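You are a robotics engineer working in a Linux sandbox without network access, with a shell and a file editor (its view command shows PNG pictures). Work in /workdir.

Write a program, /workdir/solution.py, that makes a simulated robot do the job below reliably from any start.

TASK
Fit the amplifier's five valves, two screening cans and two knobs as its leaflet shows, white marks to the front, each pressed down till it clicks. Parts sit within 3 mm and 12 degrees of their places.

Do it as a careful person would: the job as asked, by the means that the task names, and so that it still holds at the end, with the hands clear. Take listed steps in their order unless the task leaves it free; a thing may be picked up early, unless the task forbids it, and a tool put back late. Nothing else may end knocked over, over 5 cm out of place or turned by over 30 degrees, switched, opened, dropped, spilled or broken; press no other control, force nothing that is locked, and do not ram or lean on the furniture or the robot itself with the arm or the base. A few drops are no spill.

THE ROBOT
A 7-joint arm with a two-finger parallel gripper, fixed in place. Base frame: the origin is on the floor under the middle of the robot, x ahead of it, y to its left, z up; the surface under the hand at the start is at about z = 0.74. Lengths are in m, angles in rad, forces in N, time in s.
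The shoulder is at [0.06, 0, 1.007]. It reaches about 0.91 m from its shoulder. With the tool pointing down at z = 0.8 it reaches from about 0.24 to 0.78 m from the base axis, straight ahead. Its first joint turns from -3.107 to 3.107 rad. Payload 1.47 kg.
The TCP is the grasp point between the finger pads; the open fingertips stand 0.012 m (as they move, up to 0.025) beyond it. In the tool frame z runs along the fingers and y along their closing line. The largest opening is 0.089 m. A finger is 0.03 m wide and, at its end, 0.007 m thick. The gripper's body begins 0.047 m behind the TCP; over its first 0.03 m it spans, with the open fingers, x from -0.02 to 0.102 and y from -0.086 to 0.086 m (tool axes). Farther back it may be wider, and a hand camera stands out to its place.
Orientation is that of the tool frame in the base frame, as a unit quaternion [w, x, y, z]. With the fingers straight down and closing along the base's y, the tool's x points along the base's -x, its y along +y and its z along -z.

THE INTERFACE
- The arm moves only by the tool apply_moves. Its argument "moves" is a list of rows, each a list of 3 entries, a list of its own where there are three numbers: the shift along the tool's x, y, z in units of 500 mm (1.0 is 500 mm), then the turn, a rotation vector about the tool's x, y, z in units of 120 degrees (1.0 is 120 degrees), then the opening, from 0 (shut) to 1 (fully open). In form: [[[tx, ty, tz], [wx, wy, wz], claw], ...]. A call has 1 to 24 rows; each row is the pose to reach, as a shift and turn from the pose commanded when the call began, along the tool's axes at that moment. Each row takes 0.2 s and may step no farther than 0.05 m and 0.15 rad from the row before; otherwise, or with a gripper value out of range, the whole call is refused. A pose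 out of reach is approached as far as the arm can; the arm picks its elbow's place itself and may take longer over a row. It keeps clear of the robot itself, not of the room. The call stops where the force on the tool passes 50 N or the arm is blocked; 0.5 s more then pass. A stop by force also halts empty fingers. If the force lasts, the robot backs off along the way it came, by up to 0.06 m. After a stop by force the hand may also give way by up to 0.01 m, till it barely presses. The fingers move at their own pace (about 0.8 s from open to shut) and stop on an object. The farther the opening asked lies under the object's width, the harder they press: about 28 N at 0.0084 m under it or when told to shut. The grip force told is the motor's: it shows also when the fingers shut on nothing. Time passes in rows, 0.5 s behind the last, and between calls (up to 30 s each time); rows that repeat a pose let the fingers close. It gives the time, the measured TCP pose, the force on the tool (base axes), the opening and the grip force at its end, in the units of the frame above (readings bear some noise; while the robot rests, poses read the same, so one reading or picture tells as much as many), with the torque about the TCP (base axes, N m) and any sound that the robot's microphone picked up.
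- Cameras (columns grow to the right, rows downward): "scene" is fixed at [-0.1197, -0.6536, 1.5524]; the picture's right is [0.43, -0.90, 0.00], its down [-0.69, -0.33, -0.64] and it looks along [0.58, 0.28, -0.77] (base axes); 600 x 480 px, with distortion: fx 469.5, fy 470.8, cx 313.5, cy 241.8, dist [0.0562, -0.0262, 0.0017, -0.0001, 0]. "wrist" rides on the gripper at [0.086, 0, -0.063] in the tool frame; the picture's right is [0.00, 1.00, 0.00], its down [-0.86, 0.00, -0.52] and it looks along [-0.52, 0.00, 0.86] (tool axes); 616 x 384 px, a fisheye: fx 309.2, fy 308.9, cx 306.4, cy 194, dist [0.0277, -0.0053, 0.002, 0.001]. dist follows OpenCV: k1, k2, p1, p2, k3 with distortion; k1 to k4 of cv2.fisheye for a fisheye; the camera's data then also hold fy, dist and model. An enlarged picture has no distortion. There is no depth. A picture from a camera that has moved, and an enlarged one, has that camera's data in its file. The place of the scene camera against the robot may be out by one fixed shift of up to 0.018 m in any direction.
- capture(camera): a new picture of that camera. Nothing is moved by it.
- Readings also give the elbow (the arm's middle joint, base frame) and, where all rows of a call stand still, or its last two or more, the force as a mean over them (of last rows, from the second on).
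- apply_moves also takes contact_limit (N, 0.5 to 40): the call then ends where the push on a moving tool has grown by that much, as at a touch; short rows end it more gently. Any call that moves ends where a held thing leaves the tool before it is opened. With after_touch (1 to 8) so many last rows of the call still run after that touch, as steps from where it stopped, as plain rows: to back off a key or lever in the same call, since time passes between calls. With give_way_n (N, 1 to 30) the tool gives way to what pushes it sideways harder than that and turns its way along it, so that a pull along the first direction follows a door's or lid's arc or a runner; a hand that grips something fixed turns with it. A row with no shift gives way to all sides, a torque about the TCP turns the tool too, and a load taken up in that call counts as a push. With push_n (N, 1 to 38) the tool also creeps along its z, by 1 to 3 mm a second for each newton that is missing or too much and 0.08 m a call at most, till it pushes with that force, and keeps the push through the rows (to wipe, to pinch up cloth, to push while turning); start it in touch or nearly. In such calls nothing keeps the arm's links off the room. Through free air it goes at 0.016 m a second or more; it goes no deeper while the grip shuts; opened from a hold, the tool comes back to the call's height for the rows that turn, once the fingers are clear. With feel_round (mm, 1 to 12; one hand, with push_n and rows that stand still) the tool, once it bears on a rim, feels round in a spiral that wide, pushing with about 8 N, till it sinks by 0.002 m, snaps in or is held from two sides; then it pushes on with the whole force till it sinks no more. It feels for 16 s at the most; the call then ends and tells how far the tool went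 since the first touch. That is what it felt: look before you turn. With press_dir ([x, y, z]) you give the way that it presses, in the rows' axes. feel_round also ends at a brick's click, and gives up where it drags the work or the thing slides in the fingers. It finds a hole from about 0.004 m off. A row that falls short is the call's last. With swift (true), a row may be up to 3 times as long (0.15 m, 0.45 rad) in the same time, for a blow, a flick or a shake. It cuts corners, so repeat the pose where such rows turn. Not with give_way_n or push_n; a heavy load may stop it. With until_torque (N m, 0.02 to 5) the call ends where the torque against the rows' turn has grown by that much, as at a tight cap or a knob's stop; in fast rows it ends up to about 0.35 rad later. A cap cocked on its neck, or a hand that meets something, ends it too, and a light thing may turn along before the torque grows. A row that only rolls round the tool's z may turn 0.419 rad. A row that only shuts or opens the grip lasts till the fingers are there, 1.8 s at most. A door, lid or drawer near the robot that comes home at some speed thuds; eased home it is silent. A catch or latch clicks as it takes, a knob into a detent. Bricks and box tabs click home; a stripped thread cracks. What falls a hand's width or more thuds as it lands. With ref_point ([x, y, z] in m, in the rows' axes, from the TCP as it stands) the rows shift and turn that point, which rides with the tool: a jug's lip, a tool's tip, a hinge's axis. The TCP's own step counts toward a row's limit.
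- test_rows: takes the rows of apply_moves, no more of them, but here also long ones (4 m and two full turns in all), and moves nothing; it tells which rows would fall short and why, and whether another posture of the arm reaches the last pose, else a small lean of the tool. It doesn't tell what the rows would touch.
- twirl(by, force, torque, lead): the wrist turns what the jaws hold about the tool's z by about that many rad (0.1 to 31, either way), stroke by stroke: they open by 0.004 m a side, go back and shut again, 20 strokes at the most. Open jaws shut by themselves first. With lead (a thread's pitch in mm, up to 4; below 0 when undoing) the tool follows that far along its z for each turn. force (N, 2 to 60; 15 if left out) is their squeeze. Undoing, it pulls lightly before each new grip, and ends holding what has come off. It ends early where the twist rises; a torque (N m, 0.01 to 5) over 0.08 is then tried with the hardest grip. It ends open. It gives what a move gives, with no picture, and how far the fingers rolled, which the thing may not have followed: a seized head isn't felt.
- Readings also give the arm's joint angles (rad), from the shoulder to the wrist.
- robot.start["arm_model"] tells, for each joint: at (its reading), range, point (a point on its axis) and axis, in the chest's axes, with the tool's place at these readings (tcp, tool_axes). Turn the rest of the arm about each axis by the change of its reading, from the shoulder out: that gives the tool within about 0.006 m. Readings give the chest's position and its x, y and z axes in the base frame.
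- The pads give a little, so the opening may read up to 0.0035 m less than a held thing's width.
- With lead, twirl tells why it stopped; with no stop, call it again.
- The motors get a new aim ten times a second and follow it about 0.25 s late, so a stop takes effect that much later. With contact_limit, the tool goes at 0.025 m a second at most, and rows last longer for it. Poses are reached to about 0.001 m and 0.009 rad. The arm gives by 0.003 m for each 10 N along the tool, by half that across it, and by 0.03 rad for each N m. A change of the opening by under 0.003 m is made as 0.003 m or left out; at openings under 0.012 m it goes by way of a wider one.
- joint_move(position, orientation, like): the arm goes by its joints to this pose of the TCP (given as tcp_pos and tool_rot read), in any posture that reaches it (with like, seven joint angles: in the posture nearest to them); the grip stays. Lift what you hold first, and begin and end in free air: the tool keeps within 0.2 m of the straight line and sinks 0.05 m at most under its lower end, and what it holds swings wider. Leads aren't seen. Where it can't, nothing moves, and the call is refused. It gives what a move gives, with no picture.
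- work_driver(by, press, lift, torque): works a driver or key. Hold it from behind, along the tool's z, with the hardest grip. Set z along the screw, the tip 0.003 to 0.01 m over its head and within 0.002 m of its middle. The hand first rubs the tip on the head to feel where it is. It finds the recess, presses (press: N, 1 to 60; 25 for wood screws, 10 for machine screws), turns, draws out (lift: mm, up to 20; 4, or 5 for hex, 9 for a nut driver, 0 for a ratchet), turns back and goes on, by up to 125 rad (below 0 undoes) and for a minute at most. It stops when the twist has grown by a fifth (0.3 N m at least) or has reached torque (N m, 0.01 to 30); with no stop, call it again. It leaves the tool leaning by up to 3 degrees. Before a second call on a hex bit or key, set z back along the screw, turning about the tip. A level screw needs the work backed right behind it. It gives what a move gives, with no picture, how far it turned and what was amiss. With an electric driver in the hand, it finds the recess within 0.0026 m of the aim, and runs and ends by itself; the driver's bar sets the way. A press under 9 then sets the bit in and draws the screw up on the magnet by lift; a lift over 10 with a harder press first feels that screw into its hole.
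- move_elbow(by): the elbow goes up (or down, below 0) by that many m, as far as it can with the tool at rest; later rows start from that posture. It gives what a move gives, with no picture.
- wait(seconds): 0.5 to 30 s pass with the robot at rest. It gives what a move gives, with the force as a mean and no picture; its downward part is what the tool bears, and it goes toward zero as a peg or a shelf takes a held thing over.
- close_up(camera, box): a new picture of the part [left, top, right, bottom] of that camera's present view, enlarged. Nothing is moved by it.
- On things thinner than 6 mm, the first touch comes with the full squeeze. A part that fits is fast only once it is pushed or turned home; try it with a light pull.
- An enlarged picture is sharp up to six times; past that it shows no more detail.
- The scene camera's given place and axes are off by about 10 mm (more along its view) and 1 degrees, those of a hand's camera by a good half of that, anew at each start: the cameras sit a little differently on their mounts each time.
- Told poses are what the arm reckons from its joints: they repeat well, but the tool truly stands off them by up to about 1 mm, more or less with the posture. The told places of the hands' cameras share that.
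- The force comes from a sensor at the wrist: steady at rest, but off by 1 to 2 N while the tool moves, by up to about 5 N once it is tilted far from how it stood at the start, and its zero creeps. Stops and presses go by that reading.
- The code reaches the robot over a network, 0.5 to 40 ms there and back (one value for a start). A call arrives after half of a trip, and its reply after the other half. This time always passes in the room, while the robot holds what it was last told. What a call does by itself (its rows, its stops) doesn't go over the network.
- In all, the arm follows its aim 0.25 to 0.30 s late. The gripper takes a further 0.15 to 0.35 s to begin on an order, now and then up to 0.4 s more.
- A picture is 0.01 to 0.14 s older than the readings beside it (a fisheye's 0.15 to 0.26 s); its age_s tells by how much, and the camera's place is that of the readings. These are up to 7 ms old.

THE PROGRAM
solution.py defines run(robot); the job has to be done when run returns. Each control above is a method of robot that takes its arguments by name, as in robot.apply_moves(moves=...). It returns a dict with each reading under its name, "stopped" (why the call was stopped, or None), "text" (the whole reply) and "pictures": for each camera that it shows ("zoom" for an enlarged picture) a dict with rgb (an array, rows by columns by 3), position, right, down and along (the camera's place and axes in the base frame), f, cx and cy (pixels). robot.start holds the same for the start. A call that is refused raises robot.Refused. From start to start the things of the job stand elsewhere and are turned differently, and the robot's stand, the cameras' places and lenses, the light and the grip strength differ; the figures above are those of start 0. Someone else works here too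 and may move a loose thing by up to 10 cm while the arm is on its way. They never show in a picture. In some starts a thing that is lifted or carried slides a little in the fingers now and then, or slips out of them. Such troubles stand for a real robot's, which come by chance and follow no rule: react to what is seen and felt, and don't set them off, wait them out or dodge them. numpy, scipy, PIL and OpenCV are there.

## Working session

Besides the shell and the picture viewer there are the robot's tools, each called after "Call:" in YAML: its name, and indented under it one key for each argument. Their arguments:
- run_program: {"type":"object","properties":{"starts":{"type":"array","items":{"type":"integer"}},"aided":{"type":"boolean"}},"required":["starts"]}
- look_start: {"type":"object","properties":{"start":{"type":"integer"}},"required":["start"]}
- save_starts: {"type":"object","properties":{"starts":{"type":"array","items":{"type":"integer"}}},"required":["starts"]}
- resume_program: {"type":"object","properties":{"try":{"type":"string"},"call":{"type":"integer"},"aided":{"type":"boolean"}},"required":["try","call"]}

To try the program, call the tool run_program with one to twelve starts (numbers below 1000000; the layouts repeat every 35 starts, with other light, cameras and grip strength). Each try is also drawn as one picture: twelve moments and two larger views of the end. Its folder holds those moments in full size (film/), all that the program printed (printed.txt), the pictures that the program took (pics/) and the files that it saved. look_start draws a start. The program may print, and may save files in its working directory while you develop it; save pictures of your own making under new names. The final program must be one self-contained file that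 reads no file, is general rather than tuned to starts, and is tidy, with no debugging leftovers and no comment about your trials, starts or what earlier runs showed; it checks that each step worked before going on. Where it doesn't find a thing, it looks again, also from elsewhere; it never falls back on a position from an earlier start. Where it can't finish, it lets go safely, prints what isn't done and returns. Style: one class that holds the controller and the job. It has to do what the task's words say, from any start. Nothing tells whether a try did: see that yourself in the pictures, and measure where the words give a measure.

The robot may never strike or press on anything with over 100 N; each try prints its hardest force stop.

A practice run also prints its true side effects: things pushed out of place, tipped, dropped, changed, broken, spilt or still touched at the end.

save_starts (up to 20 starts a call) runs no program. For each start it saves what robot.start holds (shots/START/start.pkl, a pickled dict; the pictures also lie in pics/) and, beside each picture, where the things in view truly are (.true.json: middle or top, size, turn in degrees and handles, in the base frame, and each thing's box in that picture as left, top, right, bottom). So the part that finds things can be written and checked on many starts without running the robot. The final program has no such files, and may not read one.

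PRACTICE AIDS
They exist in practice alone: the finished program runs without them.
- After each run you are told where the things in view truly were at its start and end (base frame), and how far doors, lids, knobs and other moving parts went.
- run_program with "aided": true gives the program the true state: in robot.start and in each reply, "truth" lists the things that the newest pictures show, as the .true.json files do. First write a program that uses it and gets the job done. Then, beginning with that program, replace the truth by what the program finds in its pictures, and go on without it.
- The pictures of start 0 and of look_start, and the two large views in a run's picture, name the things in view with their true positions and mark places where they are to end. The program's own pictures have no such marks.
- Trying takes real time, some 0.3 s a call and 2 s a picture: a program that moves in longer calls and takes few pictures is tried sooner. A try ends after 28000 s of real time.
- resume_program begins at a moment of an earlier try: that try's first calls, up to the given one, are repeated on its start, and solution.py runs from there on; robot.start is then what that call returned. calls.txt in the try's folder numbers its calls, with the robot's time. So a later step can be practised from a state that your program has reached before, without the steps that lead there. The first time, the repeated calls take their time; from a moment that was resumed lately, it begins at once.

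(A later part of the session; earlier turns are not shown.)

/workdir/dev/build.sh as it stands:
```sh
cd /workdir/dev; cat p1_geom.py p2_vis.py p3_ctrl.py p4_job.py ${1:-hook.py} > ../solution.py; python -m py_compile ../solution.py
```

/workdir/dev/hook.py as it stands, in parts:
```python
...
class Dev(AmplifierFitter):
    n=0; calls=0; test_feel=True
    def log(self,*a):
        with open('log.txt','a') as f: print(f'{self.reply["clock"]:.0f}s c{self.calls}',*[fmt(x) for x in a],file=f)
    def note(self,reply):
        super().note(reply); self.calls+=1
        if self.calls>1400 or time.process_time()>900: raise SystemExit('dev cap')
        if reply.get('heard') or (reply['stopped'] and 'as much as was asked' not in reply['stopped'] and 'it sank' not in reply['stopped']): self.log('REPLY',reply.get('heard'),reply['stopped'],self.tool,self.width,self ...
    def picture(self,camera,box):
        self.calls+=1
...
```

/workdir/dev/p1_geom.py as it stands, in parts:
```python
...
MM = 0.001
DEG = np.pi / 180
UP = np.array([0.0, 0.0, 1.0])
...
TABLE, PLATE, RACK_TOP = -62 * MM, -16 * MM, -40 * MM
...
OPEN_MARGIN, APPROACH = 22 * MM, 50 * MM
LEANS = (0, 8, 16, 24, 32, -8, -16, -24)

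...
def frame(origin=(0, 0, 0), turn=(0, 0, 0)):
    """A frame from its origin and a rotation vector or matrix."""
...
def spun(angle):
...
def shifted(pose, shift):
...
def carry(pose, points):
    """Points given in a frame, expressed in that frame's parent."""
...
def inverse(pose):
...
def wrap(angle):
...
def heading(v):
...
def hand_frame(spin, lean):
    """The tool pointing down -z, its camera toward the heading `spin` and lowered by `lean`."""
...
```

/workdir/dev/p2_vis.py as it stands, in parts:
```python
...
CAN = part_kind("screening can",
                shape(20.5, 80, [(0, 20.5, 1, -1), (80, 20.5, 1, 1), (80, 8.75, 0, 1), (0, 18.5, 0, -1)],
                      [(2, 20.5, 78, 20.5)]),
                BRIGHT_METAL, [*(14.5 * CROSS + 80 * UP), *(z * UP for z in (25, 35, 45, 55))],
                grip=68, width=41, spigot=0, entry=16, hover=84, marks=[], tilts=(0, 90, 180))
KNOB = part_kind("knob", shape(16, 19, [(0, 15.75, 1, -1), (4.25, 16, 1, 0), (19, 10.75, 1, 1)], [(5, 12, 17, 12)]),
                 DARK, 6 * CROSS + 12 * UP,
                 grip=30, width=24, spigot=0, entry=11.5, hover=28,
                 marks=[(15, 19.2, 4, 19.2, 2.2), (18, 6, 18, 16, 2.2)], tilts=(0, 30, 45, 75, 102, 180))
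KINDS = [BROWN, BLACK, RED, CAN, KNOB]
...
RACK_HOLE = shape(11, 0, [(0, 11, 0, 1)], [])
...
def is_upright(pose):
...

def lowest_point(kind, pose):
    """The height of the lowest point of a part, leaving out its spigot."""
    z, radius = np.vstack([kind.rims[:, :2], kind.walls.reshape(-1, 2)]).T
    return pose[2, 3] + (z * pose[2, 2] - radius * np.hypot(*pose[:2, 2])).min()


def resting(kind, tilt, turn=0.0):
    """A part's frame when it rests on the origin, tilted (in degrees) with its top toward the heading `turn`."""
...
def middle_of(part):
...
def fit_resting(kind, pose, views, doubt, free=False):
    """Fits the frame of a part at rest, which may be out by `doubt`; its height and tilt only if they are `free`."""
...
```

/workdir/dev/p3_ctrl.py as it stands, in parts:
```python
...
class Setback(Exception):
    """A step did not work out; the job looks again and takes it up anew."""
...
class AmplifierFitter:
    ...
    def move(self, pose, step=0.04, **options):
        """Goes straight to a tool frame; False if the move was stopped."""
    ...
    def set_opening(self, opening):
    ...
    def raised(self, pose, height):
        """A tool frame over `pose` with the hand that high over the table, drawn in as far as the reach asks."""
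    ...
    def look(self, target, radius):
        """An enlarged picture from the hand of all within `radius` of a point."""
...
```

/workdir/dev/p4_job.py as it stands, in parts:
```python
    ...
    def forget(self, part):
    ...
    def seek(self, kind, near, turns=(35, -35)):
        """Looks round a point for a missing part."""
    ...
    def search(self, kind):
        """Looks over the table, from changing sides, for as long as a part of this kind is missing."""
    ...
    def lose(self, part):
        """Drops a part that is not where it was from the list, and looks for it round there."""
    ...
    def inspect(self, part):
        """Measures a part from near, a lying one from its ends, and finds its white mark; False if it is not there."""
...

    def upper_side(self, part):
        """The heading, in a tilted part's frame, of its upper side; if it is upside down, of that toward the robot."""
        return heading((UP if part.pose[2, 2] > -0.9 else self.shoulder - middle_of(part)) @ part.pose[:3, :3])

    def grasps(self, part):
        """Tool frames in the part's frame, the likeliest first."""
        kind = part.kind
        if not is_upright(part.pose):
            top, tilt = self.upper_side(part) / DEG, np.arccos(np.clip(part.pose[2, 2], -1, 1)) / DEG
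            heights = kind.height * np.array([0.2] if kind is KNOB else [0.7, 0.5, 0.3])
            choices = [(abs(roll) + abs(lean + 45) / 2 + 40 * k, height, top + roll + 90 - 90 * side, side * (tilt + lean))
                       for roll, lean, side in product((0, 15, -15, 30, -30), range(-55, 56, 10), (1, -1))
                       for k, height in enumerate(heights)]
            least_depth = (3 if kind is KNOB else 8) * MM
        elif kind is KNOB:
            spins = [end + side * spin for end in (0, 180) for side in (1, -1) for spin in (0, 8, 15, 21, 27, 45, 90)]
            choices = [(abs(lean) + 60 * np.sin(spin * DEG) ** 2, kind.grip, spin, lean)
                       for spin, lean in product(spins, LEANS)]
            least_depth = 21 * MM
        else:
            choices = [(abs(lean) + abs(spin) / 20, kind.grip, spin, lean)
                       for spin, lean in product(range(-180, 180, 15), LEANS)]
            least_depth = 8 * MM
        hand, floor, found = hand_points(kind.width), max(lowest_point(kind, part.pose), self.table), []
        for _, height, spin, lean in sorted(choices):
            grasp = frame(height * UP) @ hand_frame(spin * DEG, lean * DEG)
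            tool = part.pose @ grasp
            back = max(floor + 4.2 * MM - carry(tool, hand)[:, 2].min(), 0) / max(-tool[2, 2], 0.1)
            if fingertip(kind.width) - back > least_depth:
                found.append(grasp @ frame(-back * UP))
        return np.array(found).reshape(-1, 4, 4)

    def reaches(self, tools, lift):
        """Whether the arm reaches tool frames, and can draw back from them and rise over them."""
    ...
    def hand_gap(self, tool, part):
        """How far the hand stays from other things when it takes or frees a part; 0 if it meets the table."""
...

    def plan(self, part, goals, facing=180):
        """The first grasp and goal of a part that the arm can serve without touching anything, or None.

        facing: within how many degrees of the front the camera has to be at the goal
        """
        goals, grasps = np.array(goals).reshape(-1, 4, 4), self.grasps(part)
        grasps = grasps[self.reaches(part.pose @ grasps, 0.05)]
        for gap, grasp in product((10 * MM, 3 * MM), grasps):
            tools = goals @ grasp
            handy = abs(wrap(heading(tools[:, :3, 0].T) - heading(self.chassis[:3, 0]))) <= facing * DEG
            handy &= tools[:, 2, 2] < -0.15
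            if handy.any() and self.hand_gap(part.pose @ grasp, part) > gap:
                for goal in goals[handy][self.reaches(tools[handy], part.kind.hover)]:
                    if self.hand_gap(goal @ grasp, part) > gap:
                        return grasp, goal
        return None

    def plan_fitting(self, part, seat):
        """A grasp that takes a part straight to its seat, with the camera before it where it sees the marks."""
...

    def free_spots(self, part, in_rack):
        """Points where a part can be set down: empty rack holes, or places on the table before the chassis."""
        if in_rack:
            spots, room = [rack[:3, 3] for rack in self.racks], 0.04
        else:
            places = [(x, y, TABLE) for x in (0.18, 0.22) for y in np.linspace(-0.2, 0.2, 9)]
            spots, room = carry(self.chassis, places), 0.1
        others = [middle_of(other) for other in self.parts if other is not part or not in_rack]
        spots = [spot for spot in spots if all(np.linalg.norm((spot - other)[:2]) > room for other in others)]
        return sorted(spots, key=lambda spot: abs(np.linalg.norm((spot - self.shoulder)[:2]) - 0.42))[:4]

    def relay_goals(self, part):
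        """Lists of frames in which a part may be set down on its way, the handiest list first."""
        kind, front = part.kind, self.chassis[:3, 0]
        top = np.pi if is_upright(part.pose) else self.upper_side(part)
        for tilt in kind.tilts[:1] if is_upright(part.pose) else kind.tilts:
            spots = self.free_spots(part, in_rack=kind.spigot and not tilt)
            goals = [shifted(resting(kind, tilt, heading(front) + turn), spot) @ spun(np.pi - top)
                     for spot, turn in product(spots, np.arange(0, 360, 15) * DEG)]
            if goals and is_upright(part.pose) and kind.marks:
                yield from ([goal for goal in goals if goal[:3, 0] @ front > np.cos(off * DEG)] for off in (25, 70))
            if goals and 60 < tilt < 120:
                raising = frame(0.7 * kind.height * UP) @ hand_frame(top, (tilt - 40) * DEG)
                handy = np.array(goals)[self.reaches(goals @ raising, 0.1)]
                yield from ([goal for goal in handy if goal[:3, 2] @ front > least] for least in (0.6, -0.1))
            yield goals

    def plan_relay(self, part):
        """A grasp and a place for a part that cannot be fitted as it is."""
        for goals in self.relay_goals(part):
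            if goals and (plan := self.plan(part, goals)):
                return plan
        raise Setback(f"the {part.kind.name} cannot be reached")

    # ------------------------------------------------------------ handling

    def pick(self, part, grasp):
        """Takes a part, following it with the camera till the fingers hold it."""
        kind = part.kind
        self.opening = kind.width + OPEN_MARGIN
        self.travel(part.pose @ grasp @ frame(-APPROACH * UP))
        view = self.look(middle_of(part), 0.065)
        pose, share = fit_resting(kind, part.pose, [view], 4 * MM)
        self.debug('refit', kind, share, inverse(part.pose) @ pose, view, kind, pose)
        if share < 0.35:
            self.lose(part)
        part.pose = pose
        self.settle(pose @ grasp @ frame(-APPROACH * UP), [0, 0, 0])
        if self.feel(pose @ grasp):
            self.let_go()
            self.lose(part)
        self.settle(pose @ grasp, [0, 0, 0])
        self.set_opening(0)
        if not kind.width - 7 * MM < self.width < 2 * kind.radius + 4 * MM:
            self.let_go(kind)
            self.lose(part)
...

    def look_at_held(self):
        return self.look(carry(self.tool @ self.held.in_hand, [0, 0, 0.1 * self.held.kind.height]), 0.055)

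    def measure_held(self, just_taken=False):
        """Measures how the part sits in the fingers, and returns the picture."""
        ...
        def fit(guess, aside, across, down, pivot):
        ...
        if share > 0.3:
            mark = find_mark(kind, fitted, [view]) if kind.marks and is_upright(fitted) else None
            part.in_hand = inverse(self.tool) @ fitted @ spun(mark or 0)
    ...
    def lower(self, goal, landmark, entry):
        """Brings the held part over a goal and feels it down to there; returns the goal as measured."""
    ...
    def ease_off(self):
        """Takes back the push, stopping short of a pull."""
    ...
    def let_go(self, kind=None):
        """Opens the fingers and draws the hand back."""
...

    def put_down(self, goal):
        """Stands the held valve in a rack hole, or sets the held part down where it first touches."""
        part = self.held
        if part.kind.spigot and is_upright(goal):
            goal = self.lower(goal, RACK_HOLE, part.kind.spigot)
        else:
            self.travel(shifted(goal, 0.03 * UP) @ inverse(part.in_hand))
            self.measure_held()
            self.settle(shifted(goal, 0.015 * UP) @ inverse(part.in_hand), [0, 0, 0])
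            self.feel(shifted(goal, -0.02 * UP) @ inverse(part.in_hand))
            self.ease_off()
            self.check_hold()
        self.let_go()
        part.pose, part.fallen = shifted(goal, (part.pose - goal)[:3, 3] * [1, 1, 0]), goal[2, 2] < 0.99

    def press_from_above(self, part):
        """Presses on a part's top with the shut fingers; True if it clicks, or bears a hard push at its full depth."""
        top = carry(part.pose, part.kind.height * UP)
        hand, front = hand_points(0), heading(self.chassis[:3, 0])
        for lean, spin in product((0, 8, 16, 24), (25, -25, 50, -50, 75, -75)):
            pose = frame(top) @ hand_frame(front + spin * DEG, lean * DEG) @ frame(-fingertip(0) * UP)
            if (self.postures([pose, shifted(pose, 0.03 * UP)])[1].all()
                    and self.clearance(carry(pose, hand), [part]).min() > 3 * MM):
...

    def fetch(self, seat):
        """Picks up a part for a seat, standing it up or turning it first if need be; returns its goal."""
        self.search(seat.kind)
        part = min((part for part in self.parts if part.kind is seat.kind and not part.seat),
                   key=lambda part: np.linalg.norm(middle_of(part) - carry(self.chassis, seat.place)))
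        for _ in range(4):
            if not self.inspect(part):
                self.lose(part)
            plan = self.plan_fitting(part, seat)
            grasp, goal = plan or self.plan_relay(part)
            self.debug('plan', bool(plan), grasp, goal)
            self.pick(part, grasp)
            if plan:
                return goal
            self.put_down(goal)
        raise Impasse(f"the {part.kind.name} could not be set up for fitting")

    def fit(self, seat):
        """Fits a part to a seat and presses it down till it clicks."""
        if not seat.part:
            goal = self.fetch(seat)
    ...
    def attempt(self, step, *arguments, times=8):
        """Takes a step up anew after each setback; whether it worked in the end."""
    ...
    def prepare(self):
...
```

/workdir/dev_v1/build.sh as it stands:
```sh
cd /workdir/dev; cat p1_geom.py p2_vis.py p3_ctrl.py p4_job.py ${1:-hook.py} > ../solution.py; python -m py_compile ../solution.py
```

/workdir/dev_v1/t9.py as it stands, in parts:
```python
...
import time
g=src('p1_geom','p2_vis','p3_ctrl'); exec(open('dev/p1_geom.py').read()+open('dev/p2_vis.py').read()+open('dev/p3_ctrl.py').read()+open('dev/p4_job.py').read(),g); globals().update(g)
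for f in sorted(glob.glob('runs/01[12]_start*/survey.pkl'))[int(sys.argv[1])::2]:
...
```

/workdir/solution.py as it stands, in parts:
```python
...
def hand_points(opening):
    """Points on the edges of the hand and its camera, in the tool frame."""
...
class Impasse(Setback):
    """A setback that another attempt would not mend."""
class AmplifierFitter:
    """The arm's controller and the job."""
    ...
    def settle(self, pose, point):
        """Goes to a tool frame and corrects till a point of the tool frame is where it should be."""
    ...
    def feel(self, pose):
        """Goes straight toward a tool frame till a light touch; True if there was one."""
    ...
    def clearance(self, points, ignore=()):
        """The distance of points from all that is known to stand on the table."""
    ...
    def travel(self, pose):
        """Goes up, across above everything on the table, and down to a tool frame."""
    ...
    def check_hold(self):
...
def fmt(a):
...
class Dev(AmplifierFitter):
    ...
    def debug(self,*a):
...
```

```bash
cd /workdir; python - <<'E'
import re
p='dev/p4_job.py'; s=open(p).read()
s=s.replace("""            heights = kind.height * np.array([0.2] if kind is KNOB else [0.7, 0.5, 0.3])
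""","""            heights = kind.height * np.array([0.1] if kind is KNOB else [0.7, 0.5, 0.3])
""")
s=s.replace("""            least_depth = (3 if kind is KNOB else 8) * MM
""","""            least_depth = (5 if kind is KNOB else 8) * MM
""")
s=s.replace("""            grasp = frame(height * UP) @ hand_frame(spin * DEG, lean * DEG)
            tool = part.pose @ grasp
""","""            grasp = frame(height * UP) @ hand_frame(spin * DEG, lean * DEG)
            if not is_upright(part.pose):  # a leaning finger reaches deepest with its lower corner
                grasp = grasp @ frame([np.clip(15 * (part.pose @ grasp)[2, 0], -6, 6) * MM, 0, 0])
            tool = part.pose @ grasp
""")
s=s.replace("""        grasps = grasps[self.reaches(part.pose @ grasps, 0.05)]
""","""        grasps = grasps[self.reaches(part.pose @ grasps, 0.05)]
        short = KNOB_FALL * UP * (part.kind is KNOB and not is_upright(part.pose))
""")
s=s.replace("""                    if self.hand_gap(goal @ grasp, part) > gap:
""","""                    if self.hand_gap(shifted(goal @ grasp, short), part) > gap:
""")
old=s[s.index("    def put_down(self, goal):"):s.index("    def press_from_above")]
new='''    def put_down(self, goal):
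        """Stands the held valve in a rack hole, or lowers the held part to the table; finds it anew if it has to roll."""
        part = self.held
        rolls = part.kind is KNOB and not is_upright(part.pose)
        if part.kind.spigot and is_upright(goal):
            goal = self.lower(goal, RACK_HOLE, part.kind.spigot)
        else:
            self.travel(shifted(goal, 0.03 * UP) @ inverse(part.in_hand))
            self.measure_held()
            tool = goal @ inverse(part.in_hand)
            spare = carry(tool, hand_points(self.width))[:, 2].min() - self.table - 2 * MM
            self.settle(shifted(tool, 0.018 * UP), [0, 0, 0])
            self.feel(shifted(tool, -min(spare, 0.02) * UP))
            self.ease_off()
            self.check_hold()
        self.let_go()
        part.pose, part.fallen = shifted(goal, (part.pose - goal)[:3, 3] * [1, 1, 0]), goal[2, 2] < 0.99
        if rolls:
            self.forget(part)
            self.seek(part.kind, goal[:3, 3])

'''
s=s.replace(old,new)
old=s[s.index("    def fetch(self, seat):"):s.index("    def fit(self, seat):")]
new='''    def fetch(self, seat):
        """Picks up a part for a seat, standing it up or turning it first if need be; returns its goal."""
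        near = carry(self.chassis, seat.place)
        for _ in range(6):
            self.search(seat.kind)
            part = min((part for part in self.parts if part.kind is seat.kind and not part.seat),
                       key=lambda part: np.linalg.norm(middle_of(part) - near))
            if not self.inspect(part):
                self.lose(part)
            plan = self.plan_fitting(part, seat)
            grasp, goal = plan or self.plan_relay(part)
            self.debug('plan', bool(plan), grasp, goal)
            self.pick(part, grasp)
            if plan:
                return goal
            self.put_down(goal)
            near = goal[:3, 3]
        raise Impasse(f"the {seat.kind.name} could not be set up for fitting")

'''
s=s.replace(old,new)
open(p,'w').write(s)
p='dev/p2_vis.py'; s=open(p).read()
s=s.replace("tilts=(0, 30, 45, 75, 102, 180))","tilts=(0, 25, 45, 102, 118, 180))")
open(p,'w').write(s)
p='dev/p1_geom.py'; s=open(p).read()
s=s.replace("""LEANS = (0, 8""","""KNOB_FALL = 14 * MM  # how far over the table a knob that is being righted may be let go of
LEANS = (0, 8""")
open(p,'w').write(s)
E
sh dev/build.sh
cat > dev/t12.py <<'E'
import sys,pickle,time; sys.path.insert(0,'/workdir')
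from solution import *
s=pickle.load(open('shots/0/start.pkl','rb'))
A=AmplifierFitter(Record(start=s))
d=pickle.load(open('runs/028_start20/s065.pkl','rb'))
A.chassis,A.table,A.racks=d['chassis'],d['table'],d['racks']
K={k.name:k for k in KINDS}
base=[Record(kind=K[n],pose=p,seat=s) for n,p,s in d['parts']]
print(fmt(A.chassis),[(p.kind.name,p.seat) for p in base])
rng=np.random.default_rng(0)
for tilt in (180,102):
  for i in range(14):
    loc=[rng.uniform(-0.08,0.2),rng.choice([-1,1])*rng.uniform(0.21,0.4),TABLE] if i>2 else [0.172,0.149-0.1*i,TABLE]
    spot=carry(A.chassis,loc)
    part=Record(kind=KNOB,pose=shifted(resting(KNOB,tilt,rng.uniform(0,6.28)),spot),seat=None)
    A.parts=base+[part]
    if A.clearance(middle_of(part),[part])<0.02: continue
    t=time.time()
    try:
        g,goal=A.plan_relay(part)
        tool=part.pose@g; t2=goal@g
        print(tilt,(np.array(loc)*1e3).round(),'->',round(np.arccos(np.clip(goal[2,2],-1,1))/DEG),'lean',round(np.arcsin(tool[2,0])/DEG),round(np.arcsin(t2[2,0])/DEG),'roll',round(np.arcsin(tool[2,1])/DEG),'contact',(carry(inverse(g),[0,0,0.002])*1e3).round(1),'fall',round(1e3*(A.table+0.002-carry(t2,hand_points(0.032))[:,2].min())),'%.1fs'%(time.time()-t))
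    except Setback as e: print(tilt,(np.array(loc)*1e3).round(),e,'%.1fs'%(time.time()-t))
E
python dev/t12.py
```

```text
[[549.1 -68.6 803.3] [  -0.    -0.  -179.4]] [('black valve', True), ('screening can', True), ('brown valve', True), ('black valve', True), ('red valve', True), ('knob', False), ('red valve', True), ('screening can', True)]
180 [172. 149. -62.] -> 118 lean -5 54 roll 0 contact [ 1.3 -0.  13.3] fall 9 2.3s
180 [172.  49. -62.] -> 118 lean 5 53 roll 0 contact [-1.3 -0.  13.3] fall 10 1.5s
180 [172. -51. -62.] -> 180 lean 15 15 roll 0 contact [-3.9 -0.  14.6] fall -3 2.0s
180 [ -75. -383.  -62.] -> 102 lean -15 59 roll 0 contact [ 3.9 -0.  14.6] fall 12 2.2s
180 [124. 313. -62.] -> 102 lean -15 59 roll 0 contact [ 3.9 -0.  14.6] fall 12 1.7s
180 [148. 373. -62.] -> 102 lean -15 59 roll 0 contact [ 3.9 -0.  14.6] fall 12 1.8s
180 [ -45. -337.  -62.] -> 102 lean -15 59 roll 0 contact [ 3.9 -0.  14.6] fall 12 1.8s
180 [ 92. 399. -62.] -> 102 lean -15 59 roll 0 contact [ 3.9 -0.  14.6] fall 12 1.9s
180 [ 112. -334.  -62.] -> 118 lean -5 54 roll 0 contact [ 1.3  0.  13.3] fall 9 5.2s
180 [ 29. 347. -62.] -> 102 lean -15 59 roll 0 contact [ 3.9 -0.  14.6] fall 12 1.8s
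180 [   7. -302.  -62.] the knob cannot be reached 2.0s
102 [172. 149. -62.] -> 25 lean 45 -32 roll 0 contact [-6.1  0.  17. ] fall 11 0.9s
102 [172.  49. -62.] -> 45 lean 5 62 roll 0 contact [-1.2 -0.  14.2] fall 7 0.4s
102 [172. -51. -62.] -> 45 lean -5 52 roll -15 contact [ 1.5 -0.  18.8] fall 10 0.5s
102 [ -56. -360.  -62.] -> 45 lean 25 -32 roll 0 contact [-6.1  0.  15.9] fall 8 1.6s
102 [165. 221. -62.] -> 102 lean -4 -4 roll -15 contact [ 1.1 -0.  18.7] fall -2 0.5s
102 [-38. 361. -62.] -> 25 lean 45 -32 roll 0 contact [-6.1  0.  17. ] fall 11 0.7s
102 [-55. 267. -62.] the knob cannot be reached 1.6s
102 [-24. 389. -62.] -> 45 lean 25 -32 roll 0 contact [-6.1  0.  15.9] fall 8 1.2s
102 [-50. 386. -62.] -> 25 lean -35 42 roll 0 contact [ 6.1  0.  16.6] fall 14 0.7s
102 [  94. -390.  -62.] -> 25 lean 45 -32 roll 0 contact [-6.1  0.  17. ] fall 11 0.8s
102 [132. 305. -62.] -> 25 lean 45 -32 roll 0 contact [-6.1  0.  17. ] fall 11 0.8s
```

```bash
cd /workdir; grep -B6 -A6 "left the tool" runs/025_start14/log.txt runs/028_start14/log.txt | cut -c1-260
```

```text
runs/025_start14/log.txt-499s c363 SETBACK the screening can was not where it had been
runs/025_start14/log.txt-499s c363 === FIT screening can [ 12. 120. -16.]
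runs/025_start14/log.txt-510s c370 refit screening can 0.7687 [[0.3 0.3 0.3] [-0.3 -0.  -0. ]] d39 0.0625
runs/025_start14/log.txt-510s c370 refit screening can 0.5556 [[ 0.2 -0.6 -0.3] [-0.2  0.1  0. ]] d40 0.0625
runs/025_start14/log.txt-510s c370 plan False [[11.8  0.  50.5] [  96.7    0.  -151.8]] [[410.8 165.6 761.1] [ 89.8 -53.1  90. ]]
runs/025_start14/log.txt-529s c387 held True 0.9788 [[-0.3  0.2 -0.8] [0.2 0.2 0. ]] d41 0.0400
runs/025_start14/log.txt:531s c388 REPLY None stopped in row 4: the held thing left the tool; the commanded pose is now the measured one [[ 444.6 -174.   920.6] [ 79.2 136.1 -17.7]] 0.0000 [ 0.2 -0.4  0.1]
runs/025_start14/log.txt-531s c388 SETBACK the screening can slipped out of the fingers
runs/025_start14/log.txt-547s c395 === FIT screening can [ 12. 120. -16.]
runs/025_start14/log.txt-559s c402 refit screening can 0.9218 [[-0.1  0.4  0.2] [-0.2  0.  -0. ]] d42 0.0889
runs/025_start14/log.txt-559s c402 refit screening can 0.6954 [[-0.2 -0.7 -0.2] [-0.2  0.1  0. ]] d43 0.0889
runs/025_start14/log.txt-559s c402 SETBACK the screening can cannot be reached
runs/025_start14/log.txt-559s c402 === FIT screening can [ 12. 120. -16.]
--
runs/028_start14/log.txt-453s c343 held True 0.7455 [[-0.3 -1.  -1.2] [ 0.   0.3 -0. ]] d37 0.0407
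runs/028_start14/log.txt-459s c347 held False 0.8334 [[ 0.  -0.1  0.2] [-0.2  0.  -0. ]] d38 0.0407
runs/028_start14/log.txt-477s c363 refit screening can 0.8795 [[ 451.7 -147.4  761.6] [ 110.4   29.5 -110.5]] d39 0.0625
runs/028_start14/log.txt-477s c363 plan False [[-11.1   0.   67.1] [  0.  135.1  -0. ]] [[420.2 130.4 741. ] [ -0.   -0.  -90.1]]
runs/028_start14/log.txt-482s c367 refit screening can 0.8497 [[0.2 0.  1.1] [ 0.1  0.  -0. ]] d40 0.0625
runs/028_start14/log.txt-497s c380 held True 0.8268 [[ 0.5 -0.1 -0.6] [-0.  -0.4  0. ]] d41 0.0405
runs/028_start14/log.txt:499s c381 REPLY thud stopped in row 5: the held thing left the tool; the commanded pose is now the measured one [[ 391.6 -181.7  923. ] [-151.2  -40.7  -62.7]] 0.0288 [0.3 1.2 0.2]
runs/028_start14/log.txt-502s c382 SETBACK the screening can slipped out of the fingers
runs/028_start14/log.txt-516s c389 scan s42 2 25.1306
runs/028_start14/log.txt-549s c395 refit screening can 0.2675 [[596.    0.1 854.5] [ 29.2 116.  -21.2]] d43 0.0889
runs/028_start14/log.txt-555s c401 refit screening can 0.2313 [[656.1 -57.3 802.1] [-62.7  33.9 122.5]] d44 0.0889
runs/028_start14/log.txt-555s c401 === FIT screening can [ 12. 120. -16.]
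runs/028_start14/log.txt-569s c407 scan s45 2 50.0842
```

```bash
cd /workdir; python - <<'E'
p='dev/p4_job.py'; s=open(p).read()
old=s[s.index("    def upper_side(self, part):"):s.index("    def grasps(self, part):")]
s=s.replace(old,"")
s=s.replace('''        """Tool frames in the part's frame, the likeliest first."""
''','''        """Tool frames in the part's frame, the likeliest first; a part that is not upright has its x downward."""
''')
s=s.replace("""            top, tilt = self.upper_side(part) / DEG, np.arccos(np.clip(part.pose[2, 2], -1, 1)) / DEG
""","""            tilt = np.arccos(np.clip(part.pose[2, 2], -1, 1)) / DEG
""")
s=s.replace("height, top + roll + 90 - 90 * side, side","height, roll - 90 - 90 * side, side")
old=s[s.index("    def plan(self, part, goals, facing=180):"):s.index("    def free_spots")]
new='''    def plan(self, part, goal_lists, facing=180):
        """The first way to move a part that the arm can serve without touching anything else, or None.

        It gives the grasp, the goal and how far the fingers come down off centre, to keep clear of a neighbour.
        facing: within how many degrees of the front the camera has to be at the goal
        """
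        grasps = self.grasps(part)
        grasps = grasps[self.reaches(part.pose @ grasps, 0.05)]
        fall = KNOB_FALL * UP if will_roll(part) else 0 * UP
        asides = [(0,), (5, -5)] if part.kind is KNOB or abs(part.pose[2, 2]) > 0.5 else [(0,), (9, -9), (19, -19)]

        @cache
        def room(k, aside):
            return self.hand_gap(part.pose @ grasps[k] @ frame([0, aside * MM, 0]), part)

        for shifts, goals, gap, k in product(asides, map(np.array, goal_lists), (10 * MM, 3 * MM), range(len(grasps))):
            tools = goals.reshape(-1, 4, 4) @ grasps[k]
            handy = abs(wrap(heading(tools[:, :3, 0].T) - heading(self.chassis[:3, 0]))) <= facing * DEG
            handy &= tools[:, 2, 2] < -0.15
            for aside in shifts:
                if handy.any() and room(k, aside) > gap:
                    for goal in goals[handy][self.reaches(tools[handy], part.kind.hover)]:
                        if self.hand_gap(shifted(goal @ grasps[k], fall), part) > gap:
                            return grasps[k], goal, aside * MM
        return None

    def plan_fitting(self, part, seat):
        """A grasp that takes a part straight to its seat, with the camera before it where it sees the marks."""
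        turns = [0] if seat.kind.marks else np.arange(0, 360, 15) * DEG
        goals = [self.chassis @ frame(seat.place, (0, 0, turn)) for turn in turns]
        return self.plan(part, [goals], facing=30 if part.kind is KNOB else 48) if is_upright(part.pose) else None

'''
s=s.replace(old,new)
old=s[s.index("    def relay_goals(self, part):"):s.index("    # ------------------------------------------------------------ handling")]
new='''    def relay_goals(self, part):
        """Lists of frames in which a part may be set down on its way, the handiest list first."""
        kind, front = part.kind, self.chassis[:3, 0]
        for tilt in kind.tilts[:1] if is_upright(part.pose) else kind.tilts:
            spots = self.free_spots(part, in_rack=kind.spigot and not tilt)
            goals = [shifted(resting(kind, tilt, heading(front) + turn), spot)
                     for spot, turn in product(spots, np.arange(0, 360, 15) * DEG)]
            if is_upright(part.pose) and kind.marks:
                yield from ([goal for goal in goals if goal[:3, 0] @ front > np.cos(off * DEG)] for off in (25, 70))
            if goals and 60 < tilt < 120:
                raising = frame(0.7 * kind.height * UP) @ hand_frame(np.pi, (tilt - 40) * DEG)
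                handy = np.array(goals)[self.reaches(goals @ raising, 0.1)]
                yield from ([goal for goal in handy if goal[:3, 2] @ front > least] for least in (0.6, -0.1))
            yield goals

    def plan_relay(self, part):
        """A way to set down elsewhere a part that cannot be fitted as it is."""
        pose = part.pose
        if is_upright(pose):
            spins = [0]
        elif pose[2, 2] > -0.98:
            spins = [heading(-pose[2, :3])]
        else:
            spins = heading((middle_of(part) - self.shoulder) @ pose[:3, :3]) + np.array([0, 1, -1, 2, -2]) * 50 * DEG
        for spin in spins:
            part.pose = pose @ spun(spin)
            if plan := self.plan(part, self.relay_goals(part)):
                return plan
        raise Setback(f"the {part.kind.name} cannot be reached")

'''
s=s.replace(old,new)
old=s[s.index("    def pick(self, part, grasp):"):s.index("    def look_at_held")]
new='''    def pick(self, part, grasp, aside):
        """Takes a part, following it with the camera till the fingers hold it."""
        kind, entry = part.kind, grasp @ frame([0, aside, 0])
        self.opening = kind.width + OPEN_MARGIN
        self.travel(part.pose @ entry @ frame(-APPROACH * UP))
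        view = self.look(middle_of(part), 0.065)
        pose, share = fit_resting(kind, part.pose, [view], 4 * MM)
        self.debug('refit', kind, share, inverse(part.pose) @ pose, view, kind, pose)
        if share < 0.35:
            self.lose(part)
        part.pose = pose
        self.settle(pose @ entry @ frame(-APPROACH * UP), [0, 0, 0])
        if self.feel(pose @ entry):
            self.let_go()
            self.lose(part)
        self.settle(pose @ entry, [0, 0, 0])
        self.set_opening(0)
        if not kind.width - 7 * MM < self.width < 2 * kind.radius + 4 * MM:
            self.let_go(kind)
            self.lose(part)
        self.held, part.in_hand = part, frame([0, aside, 0]) @ inverse(self.tool) @ pose
        self.measure_held(just_taken=True)

'''
s=s.replace(old,new)
s=s.replace("if kind.marks and is_upright(fitted) else None","if kind.marks and is_upright(part.pose) else None")
s=s.replace("""        part = self.held
        rolls = part.kind is KNOB and not is_upright(part.pose)
""","""        part, rolls = self.held, will_roll(self.held)
""")
s=s.replace("""            grasp, goal = plan or self.plan_relay(part)
            self.debug('plan', bool(plan), grasp, goal)
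            self.pick(part, grasp)
""","""            grasp, goal, aside = plan or self.plan_relay(part)
            self.debug('plan', bool(plan), grasp, goal, aside)
            self.pick(part, grasp, aside)
""")
open(p,'w').write(s)
p='dev/p2_vis.py'; s=open(p).read()
s=s.replace('''def lowest_point(kind, pose):''','''def will_roll(part):
    """Whether a part is a toppled knob, which has to find its own rest when it is set down."""
    return part.kind is KNOB and not is_upright(part.pose)


def lowest_point(kind, pose):''')
open(p,'w').write(s)
E
sh dev/build.sh; sed -i 's/g,goal=A.plan_relay(part)/g,goal,aside=A.plan_relay(part)/; s/.roll.,round/"aside",aside,"roll",round/' dev/t12.py; python dev/t12.py
```

```text
[[549.1 -68.6 803.3] [  -0.    -0.  -179.4]] [('black valve', True), ('screening can', True), ('brown valve', True), ('black valve', True), ('red valve', True), ('knob', False), ('red valve', True), ('screening can', True)]
180 [172. 149. -62.] -> 118 lean -5 54 aside 0.0 roll 0 contact [ 1.3  0.  13.3] fall 9 1.7s
180 [172.  49. -62.] -> 118 lean 5 53 aside 0.0 roll 0 contact [-1.3  0.  13.3] fall 10 0.9s
180 [172. -51. -62.] -> 180 lean 15 15 aside 0.0 roll 0 contact [-3.9  0.  14.6] fall -3 1.2s
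180 [ -75. -383.  -62.] -> 102 lean -15 59 aside 0.0 roll 0 contact [ 3.9  0.  14.6] fall 12 1.7s
180 [124. 313. -62.] -> 102 lean -15 59 aside 0.0 roll 0 contact [ 3.9  0.  14.6] fall 12 1.3s
180 [148. 373. -62.] -> 102 lean -15 59 aside 0.0 roll 0 contact [ 3.9  0.  14.6] fall 12 1.5s
180 [ -45. -337.  -62.] -> 102 lean -15 59 aside 0.0 roll 0 contact [ 3.9  0.  14.6] fall 12 1.4s
180 [ 92. 399. -62.] -> 102 lean -15 59 aside 0.0 roll 0 contact [ 3.9  0.  14.6] fall 12 1.5s
180 [ 112. -334.  -62.] -> 118 lean -5 54 aside 0.0 roll 0 contact [ 1.3 -0.  13.3] fall 9 4.1s
180 [ 29. 347. -62.] -> 102 lean -15 59 aside 0.0 roll 0 contact [ 3.9  0.  14.6] fall 12 1.5s
180 [   7. -302.  -62.] -> 102 lean -25 53 aside 0.0 roll 0 contact [ 6. -0. 15.] fall 8 2.0s
102 [172. 149. -62.] -> 25 lean 45 -32 aside 0.0 roll 0 contact [-6.1  0.  17. ] fall 11 0.9s
102 [172.  49. -62.] -> 45 lean 5 62 aside 0.0 roll 0 contact [-1.2 -0.  14.2] fall 7 0.4s
102 [172. -51. -62.] -> 45 lean -5 52 aside 0.0 roll -15 contact [ 1.5 -0.  18.8] fall 10 0.5s
102 [ -56. -360.  -62.] -> 45 lean 25 -32 aside 0.0 roll 0 contact [-6.1  0.  15.9] fall 8 1.5s
102 [165. 221. -62.] -> 102 lean -4 -4 aside 0.0 roll -15 contact [ 1.1 -0.  18.7] fall -2 0.3s
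102 [-38. 361. -62.] -> 25 lean 45 -32 aside 0.0 roll 0 contact [-6.1  0.  17. ] fall 11 0.8s
102 [-55. 267. -62.] the knob cannot be reached 0.4s
102 [-24. 389. -62.] -> 45 lean 25 -32 aside 0.0 roll 0 contact [-6.1  0.  15.9] fall 8 1.2s
102 [-50. 386. -62.] -> 25 lean -35 42 aside 0.0 roll 0 contact [ 6.1  0.  16.6] fall 14 0.7s
102 [  94. -390.  -62.] -> 25 lean 45 -32 aside 0.0 roll 0 contact [-6.1  0.  17. ] fall 11 0.9s
102 [132. 305. -62.] -> 25 lean 45 -32 aside 0.0 roll 0 contact [-6.1  0.  17. ] fall 11 0.9s
```

```bash
cd /workdir; python - <<'E'
p='dev/p4_job.py'; s=open(p).read()
old=s[s.index("    def plan(self, part, goal_lists, facing=180):"):s.index("    def plan_fitting")]
new='''    def plan(self, part, goal_lists, facing=180):
        """The first way to move a part that the arm can serve without touching anything else, or None.

        It gives the grasp, the goal and the shift by which the fingers roll a lying part clear of its neighbour.
        facing: within how many degrees of the front the camera has to be at the goal
        """
        grasps = self.grasps(part)
        grasps = grasps[self.reaches(part.pose @ grasps, 0.05)]
        fall = KNOB_FALL * UP * will_roll(part)
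        asides = [(0,)] if is_upright(part.pose) else [(0,), (5, -5)]
        if part.kind is not KNOB and abs(part.pose[2, 2]) < 0.5:
            asides += [(10, -10), (19, -19)]
        across = MM * part.pose[:3, 1]

        @cache
        def room(k, aside):
            return self.hand_gap(shifted(part.pose @ grasps[k], aside * across), part)

        for shifts, goals, gap, k in product(asides, map(np.array, goal_lists), (10 * MM, 3 * MM), range(len(grasps))):
            tools = goals.reshape(-1, 4, 4) @ grasps[k]
            handy = abs(wrap(heading(tools[:, :3, 0].T) - heading(self.chassis[:3, 0]))) <= facing * DEG
            handy &= tools[:, 2, 2] < -0.15
            for aside in shifts:
                if handy.any() and room(k, aside) > gap:
                    for goal in goals[handy][self.reaches(tools[handy], part.kind.hover)]:
                        if self.hand_gap(shifted(goal @ grasps[k], fall), part) > gap:
                            return grasps[k], goal, aside * across
        return None

'''
s=s.replace(old,new)
old=s[s.index("    def pick(self, part, grasp, aside):"):s.index("    def look_at_held")]
new='''    def pick(self, part, grasp, aside):
        """Takes a part, following it with the camera till the fingers hold it."""
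        kind = part.kind
        self.opening = kind.width + OPEN_MARGIN
        self.travel(shifted(part.pose, aside) @ grasp @ frame(-APPROACH * UP))
        view = self.look(middle_of(part), 0.065)
        pose, share = fit_resting(kind, part.pose, [view], 4 * MM)
        self.debug('refit', kind, share, inverse(part.pose) @ pose, view, kind, pose)
        if share < 0.35:
            self.lose(part)
        part.pose = shifted(pose, aside)
        self.settle(part.pose @ grasp @ frame(-APPROACH * UP), [0, 0, 0])
        if self.feel(part.pose @ grasp):
            self.let_go()
            self.lose(part)
        self.settle(part.pose @ grasp, [0, 0, 0])
        self.set_opening(0)
        if not kind.width - 7 * MM < self.width < 2 * kind.radius + 4 * MM:
            self.let_go(kind)
            self.lose(part)
        self.held, part.in_hand = part, inverse(self.tool) @ part.pose
        self.measure_held(just_taken=True)

'''
s=s.replace(old,new)
s=s.replace("self.debug('plan', bool(plan), grasp, goal, aside)","self.debug('plan', bool(plan), grasp, goal, aside / MM)")
open(p,'w').write(s)
p='dev/hook.py'; s=open(p).read()
s=s.replace("if self.calls>1400 or time.process_time()>900","if self.calls>self.cap or time.process_time()>self.cap*0.7")
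s=s.replace("n=0; calls=0; test_feel=True","n=0; calls=0; cap=1400")
open(p,'w').write(s)
E
cat > dev/drop_tail.py <<'E'

class Drop(Dev):
    todrop=0; cap=2200
    def truth(self,kind):
        r=self.robot.capture(camera='scene')
        return [str((carry(inverse(self.chassis),t['centre'])*1e3).round())+' T'+str(t['tilt']) for t in r.get('truth',[]) if kind.name.split()[0] in t['name']]
    def pick(self,part,grasp,aside):
        super().pick(part,grasp,aside)
        if not self.todrop: return
        self.todrop-=1; rng=self.rng
        up=self.raised(self.tool,0.15)[0]
        up=shifted(up,[*rng.normal(0,0.012,2),-rng.uniform(0,0.03)])@frame(turn=rng.normal(0,TILT,3)*[1,1,0])
        self.move(up)
        self.set_opening(self.width+0.006)
        self.set_opening(0); self.note(self.robot.wait(seconds=1))
        self.log('NOTE dropped',*self.truth(part.kind))
    def put_down(self,goal):
        kind=self.held.kind; rolls=not is_upright(self.held.pose)
        super().put_down(goal)
        if rolls and kind is not CAN: self.log('NOTE put T%d'%(np.arccos(np.clip(goal[2,2],-1,1))/DEG),*self.truth(kind))
    def run(self):
        self.prepare()
        self.rng=np.random.default_rng(int(abs(self.chassis[1,3])*1e6)+SEED)
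        for k,seat in enumerate(self.seats):
            if PROB[k]<0: continue
            self.todrop=int(self.rng.random()<PROB[k]); self.seat=seat
            if not self.attempt(self.fit,seat,times=6):
                print('FAILED',k,seat.kind.name); self.log('NOTE FAILED',*self.truth(seat.kind))
                if STOP: break
        self.attempt(self.withdraw)
def run(robot):
    Drop(robot).run()
E
cat > dev/dropbuild.sh <<'E'
# usage: dropbuild.sh "PROB=[...]; TILT=..; SEED=..; STOP=.."
cd /workdir; cat dev/hook.py dev/drop_tail.py > dev/hook_drop.py; echo "$1" >> dev/hook_drop.py; sh dev/build.sh hook_drop.py
E
sh dev/dropbuild.sh "PROB=[-1]*7+[1,1]; TILT=0.25; SEED=0; STOP=1"; python dev/t12.py | tail -12
```

```text
180 [   7. -302.  -62.] -> 102 lean -25 53 aside [ 0. -0.  0.] roll 0 contact [ 6. -0. 15.] fall 8 2.3s
102 [172. 149. -62.] -> 25 lean 45 -32 aside [ 0. -0.  0.] roll 0 contact [-6.1  0.  17. ] fall 11 1.1s
102 [172.  49. -62.] -> 45 lean 5 62 aside [-0. -0.  0.] roll 0 contact [-1.2 -0.  14.2] fall 7 0.5s
102 [172. -51. -62.] -> 45 lean -5 52 aside [-0. -0.  0.] roll -15 contact [ 1.5 -0.  18.8] fall 10 0.6s
102 [ -56. -360.  -62.] -> 45 lean 25 -32 aside [-0.  0.  0.] roll 0 contact [-6.1  0.  15.9] fall 8 1.7s
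102 [165. 221. -62.] -> 102 lean -4 -4 aside [-0. -0.  0.] roll -15 contact [ 1.1 -0.  18.7] fall -2 0.3s
102 [-38. 361. -62.] -> 25 lean 45 -32 aside [-0.  0.  0.] roll 0 contact [-6.1  0.  17. ] fall 11 0.9s
102 [-55. 267. -62.] the knob cannot be reached 0.5s
102 [-24. 389. -62.] -> 45 lean 25 -32 aside [-0. -0.  0.] roll 0 contact [-6.1  0.  15.9] fall 8 1.3s
102 [-50. 386. -62.] -> 25 lean -35 42 aside [-0. -0.  0.] roll 0 contact [ 6.1  0.  16.6] fall 14 0.8s
102 [  94. -390.  -62.] -> 25 lean 45 -32 aside [-0. -0.  0.] roll 0 contact [-6.1  0.  17. ] fall 11 1.0s
102 [132. 305. -62.] -> 25 lean 45 -32 aside [ 0. -0.  0.] roll 0 contact [-6.1  0.  17. ] fall 11 1.0s
```

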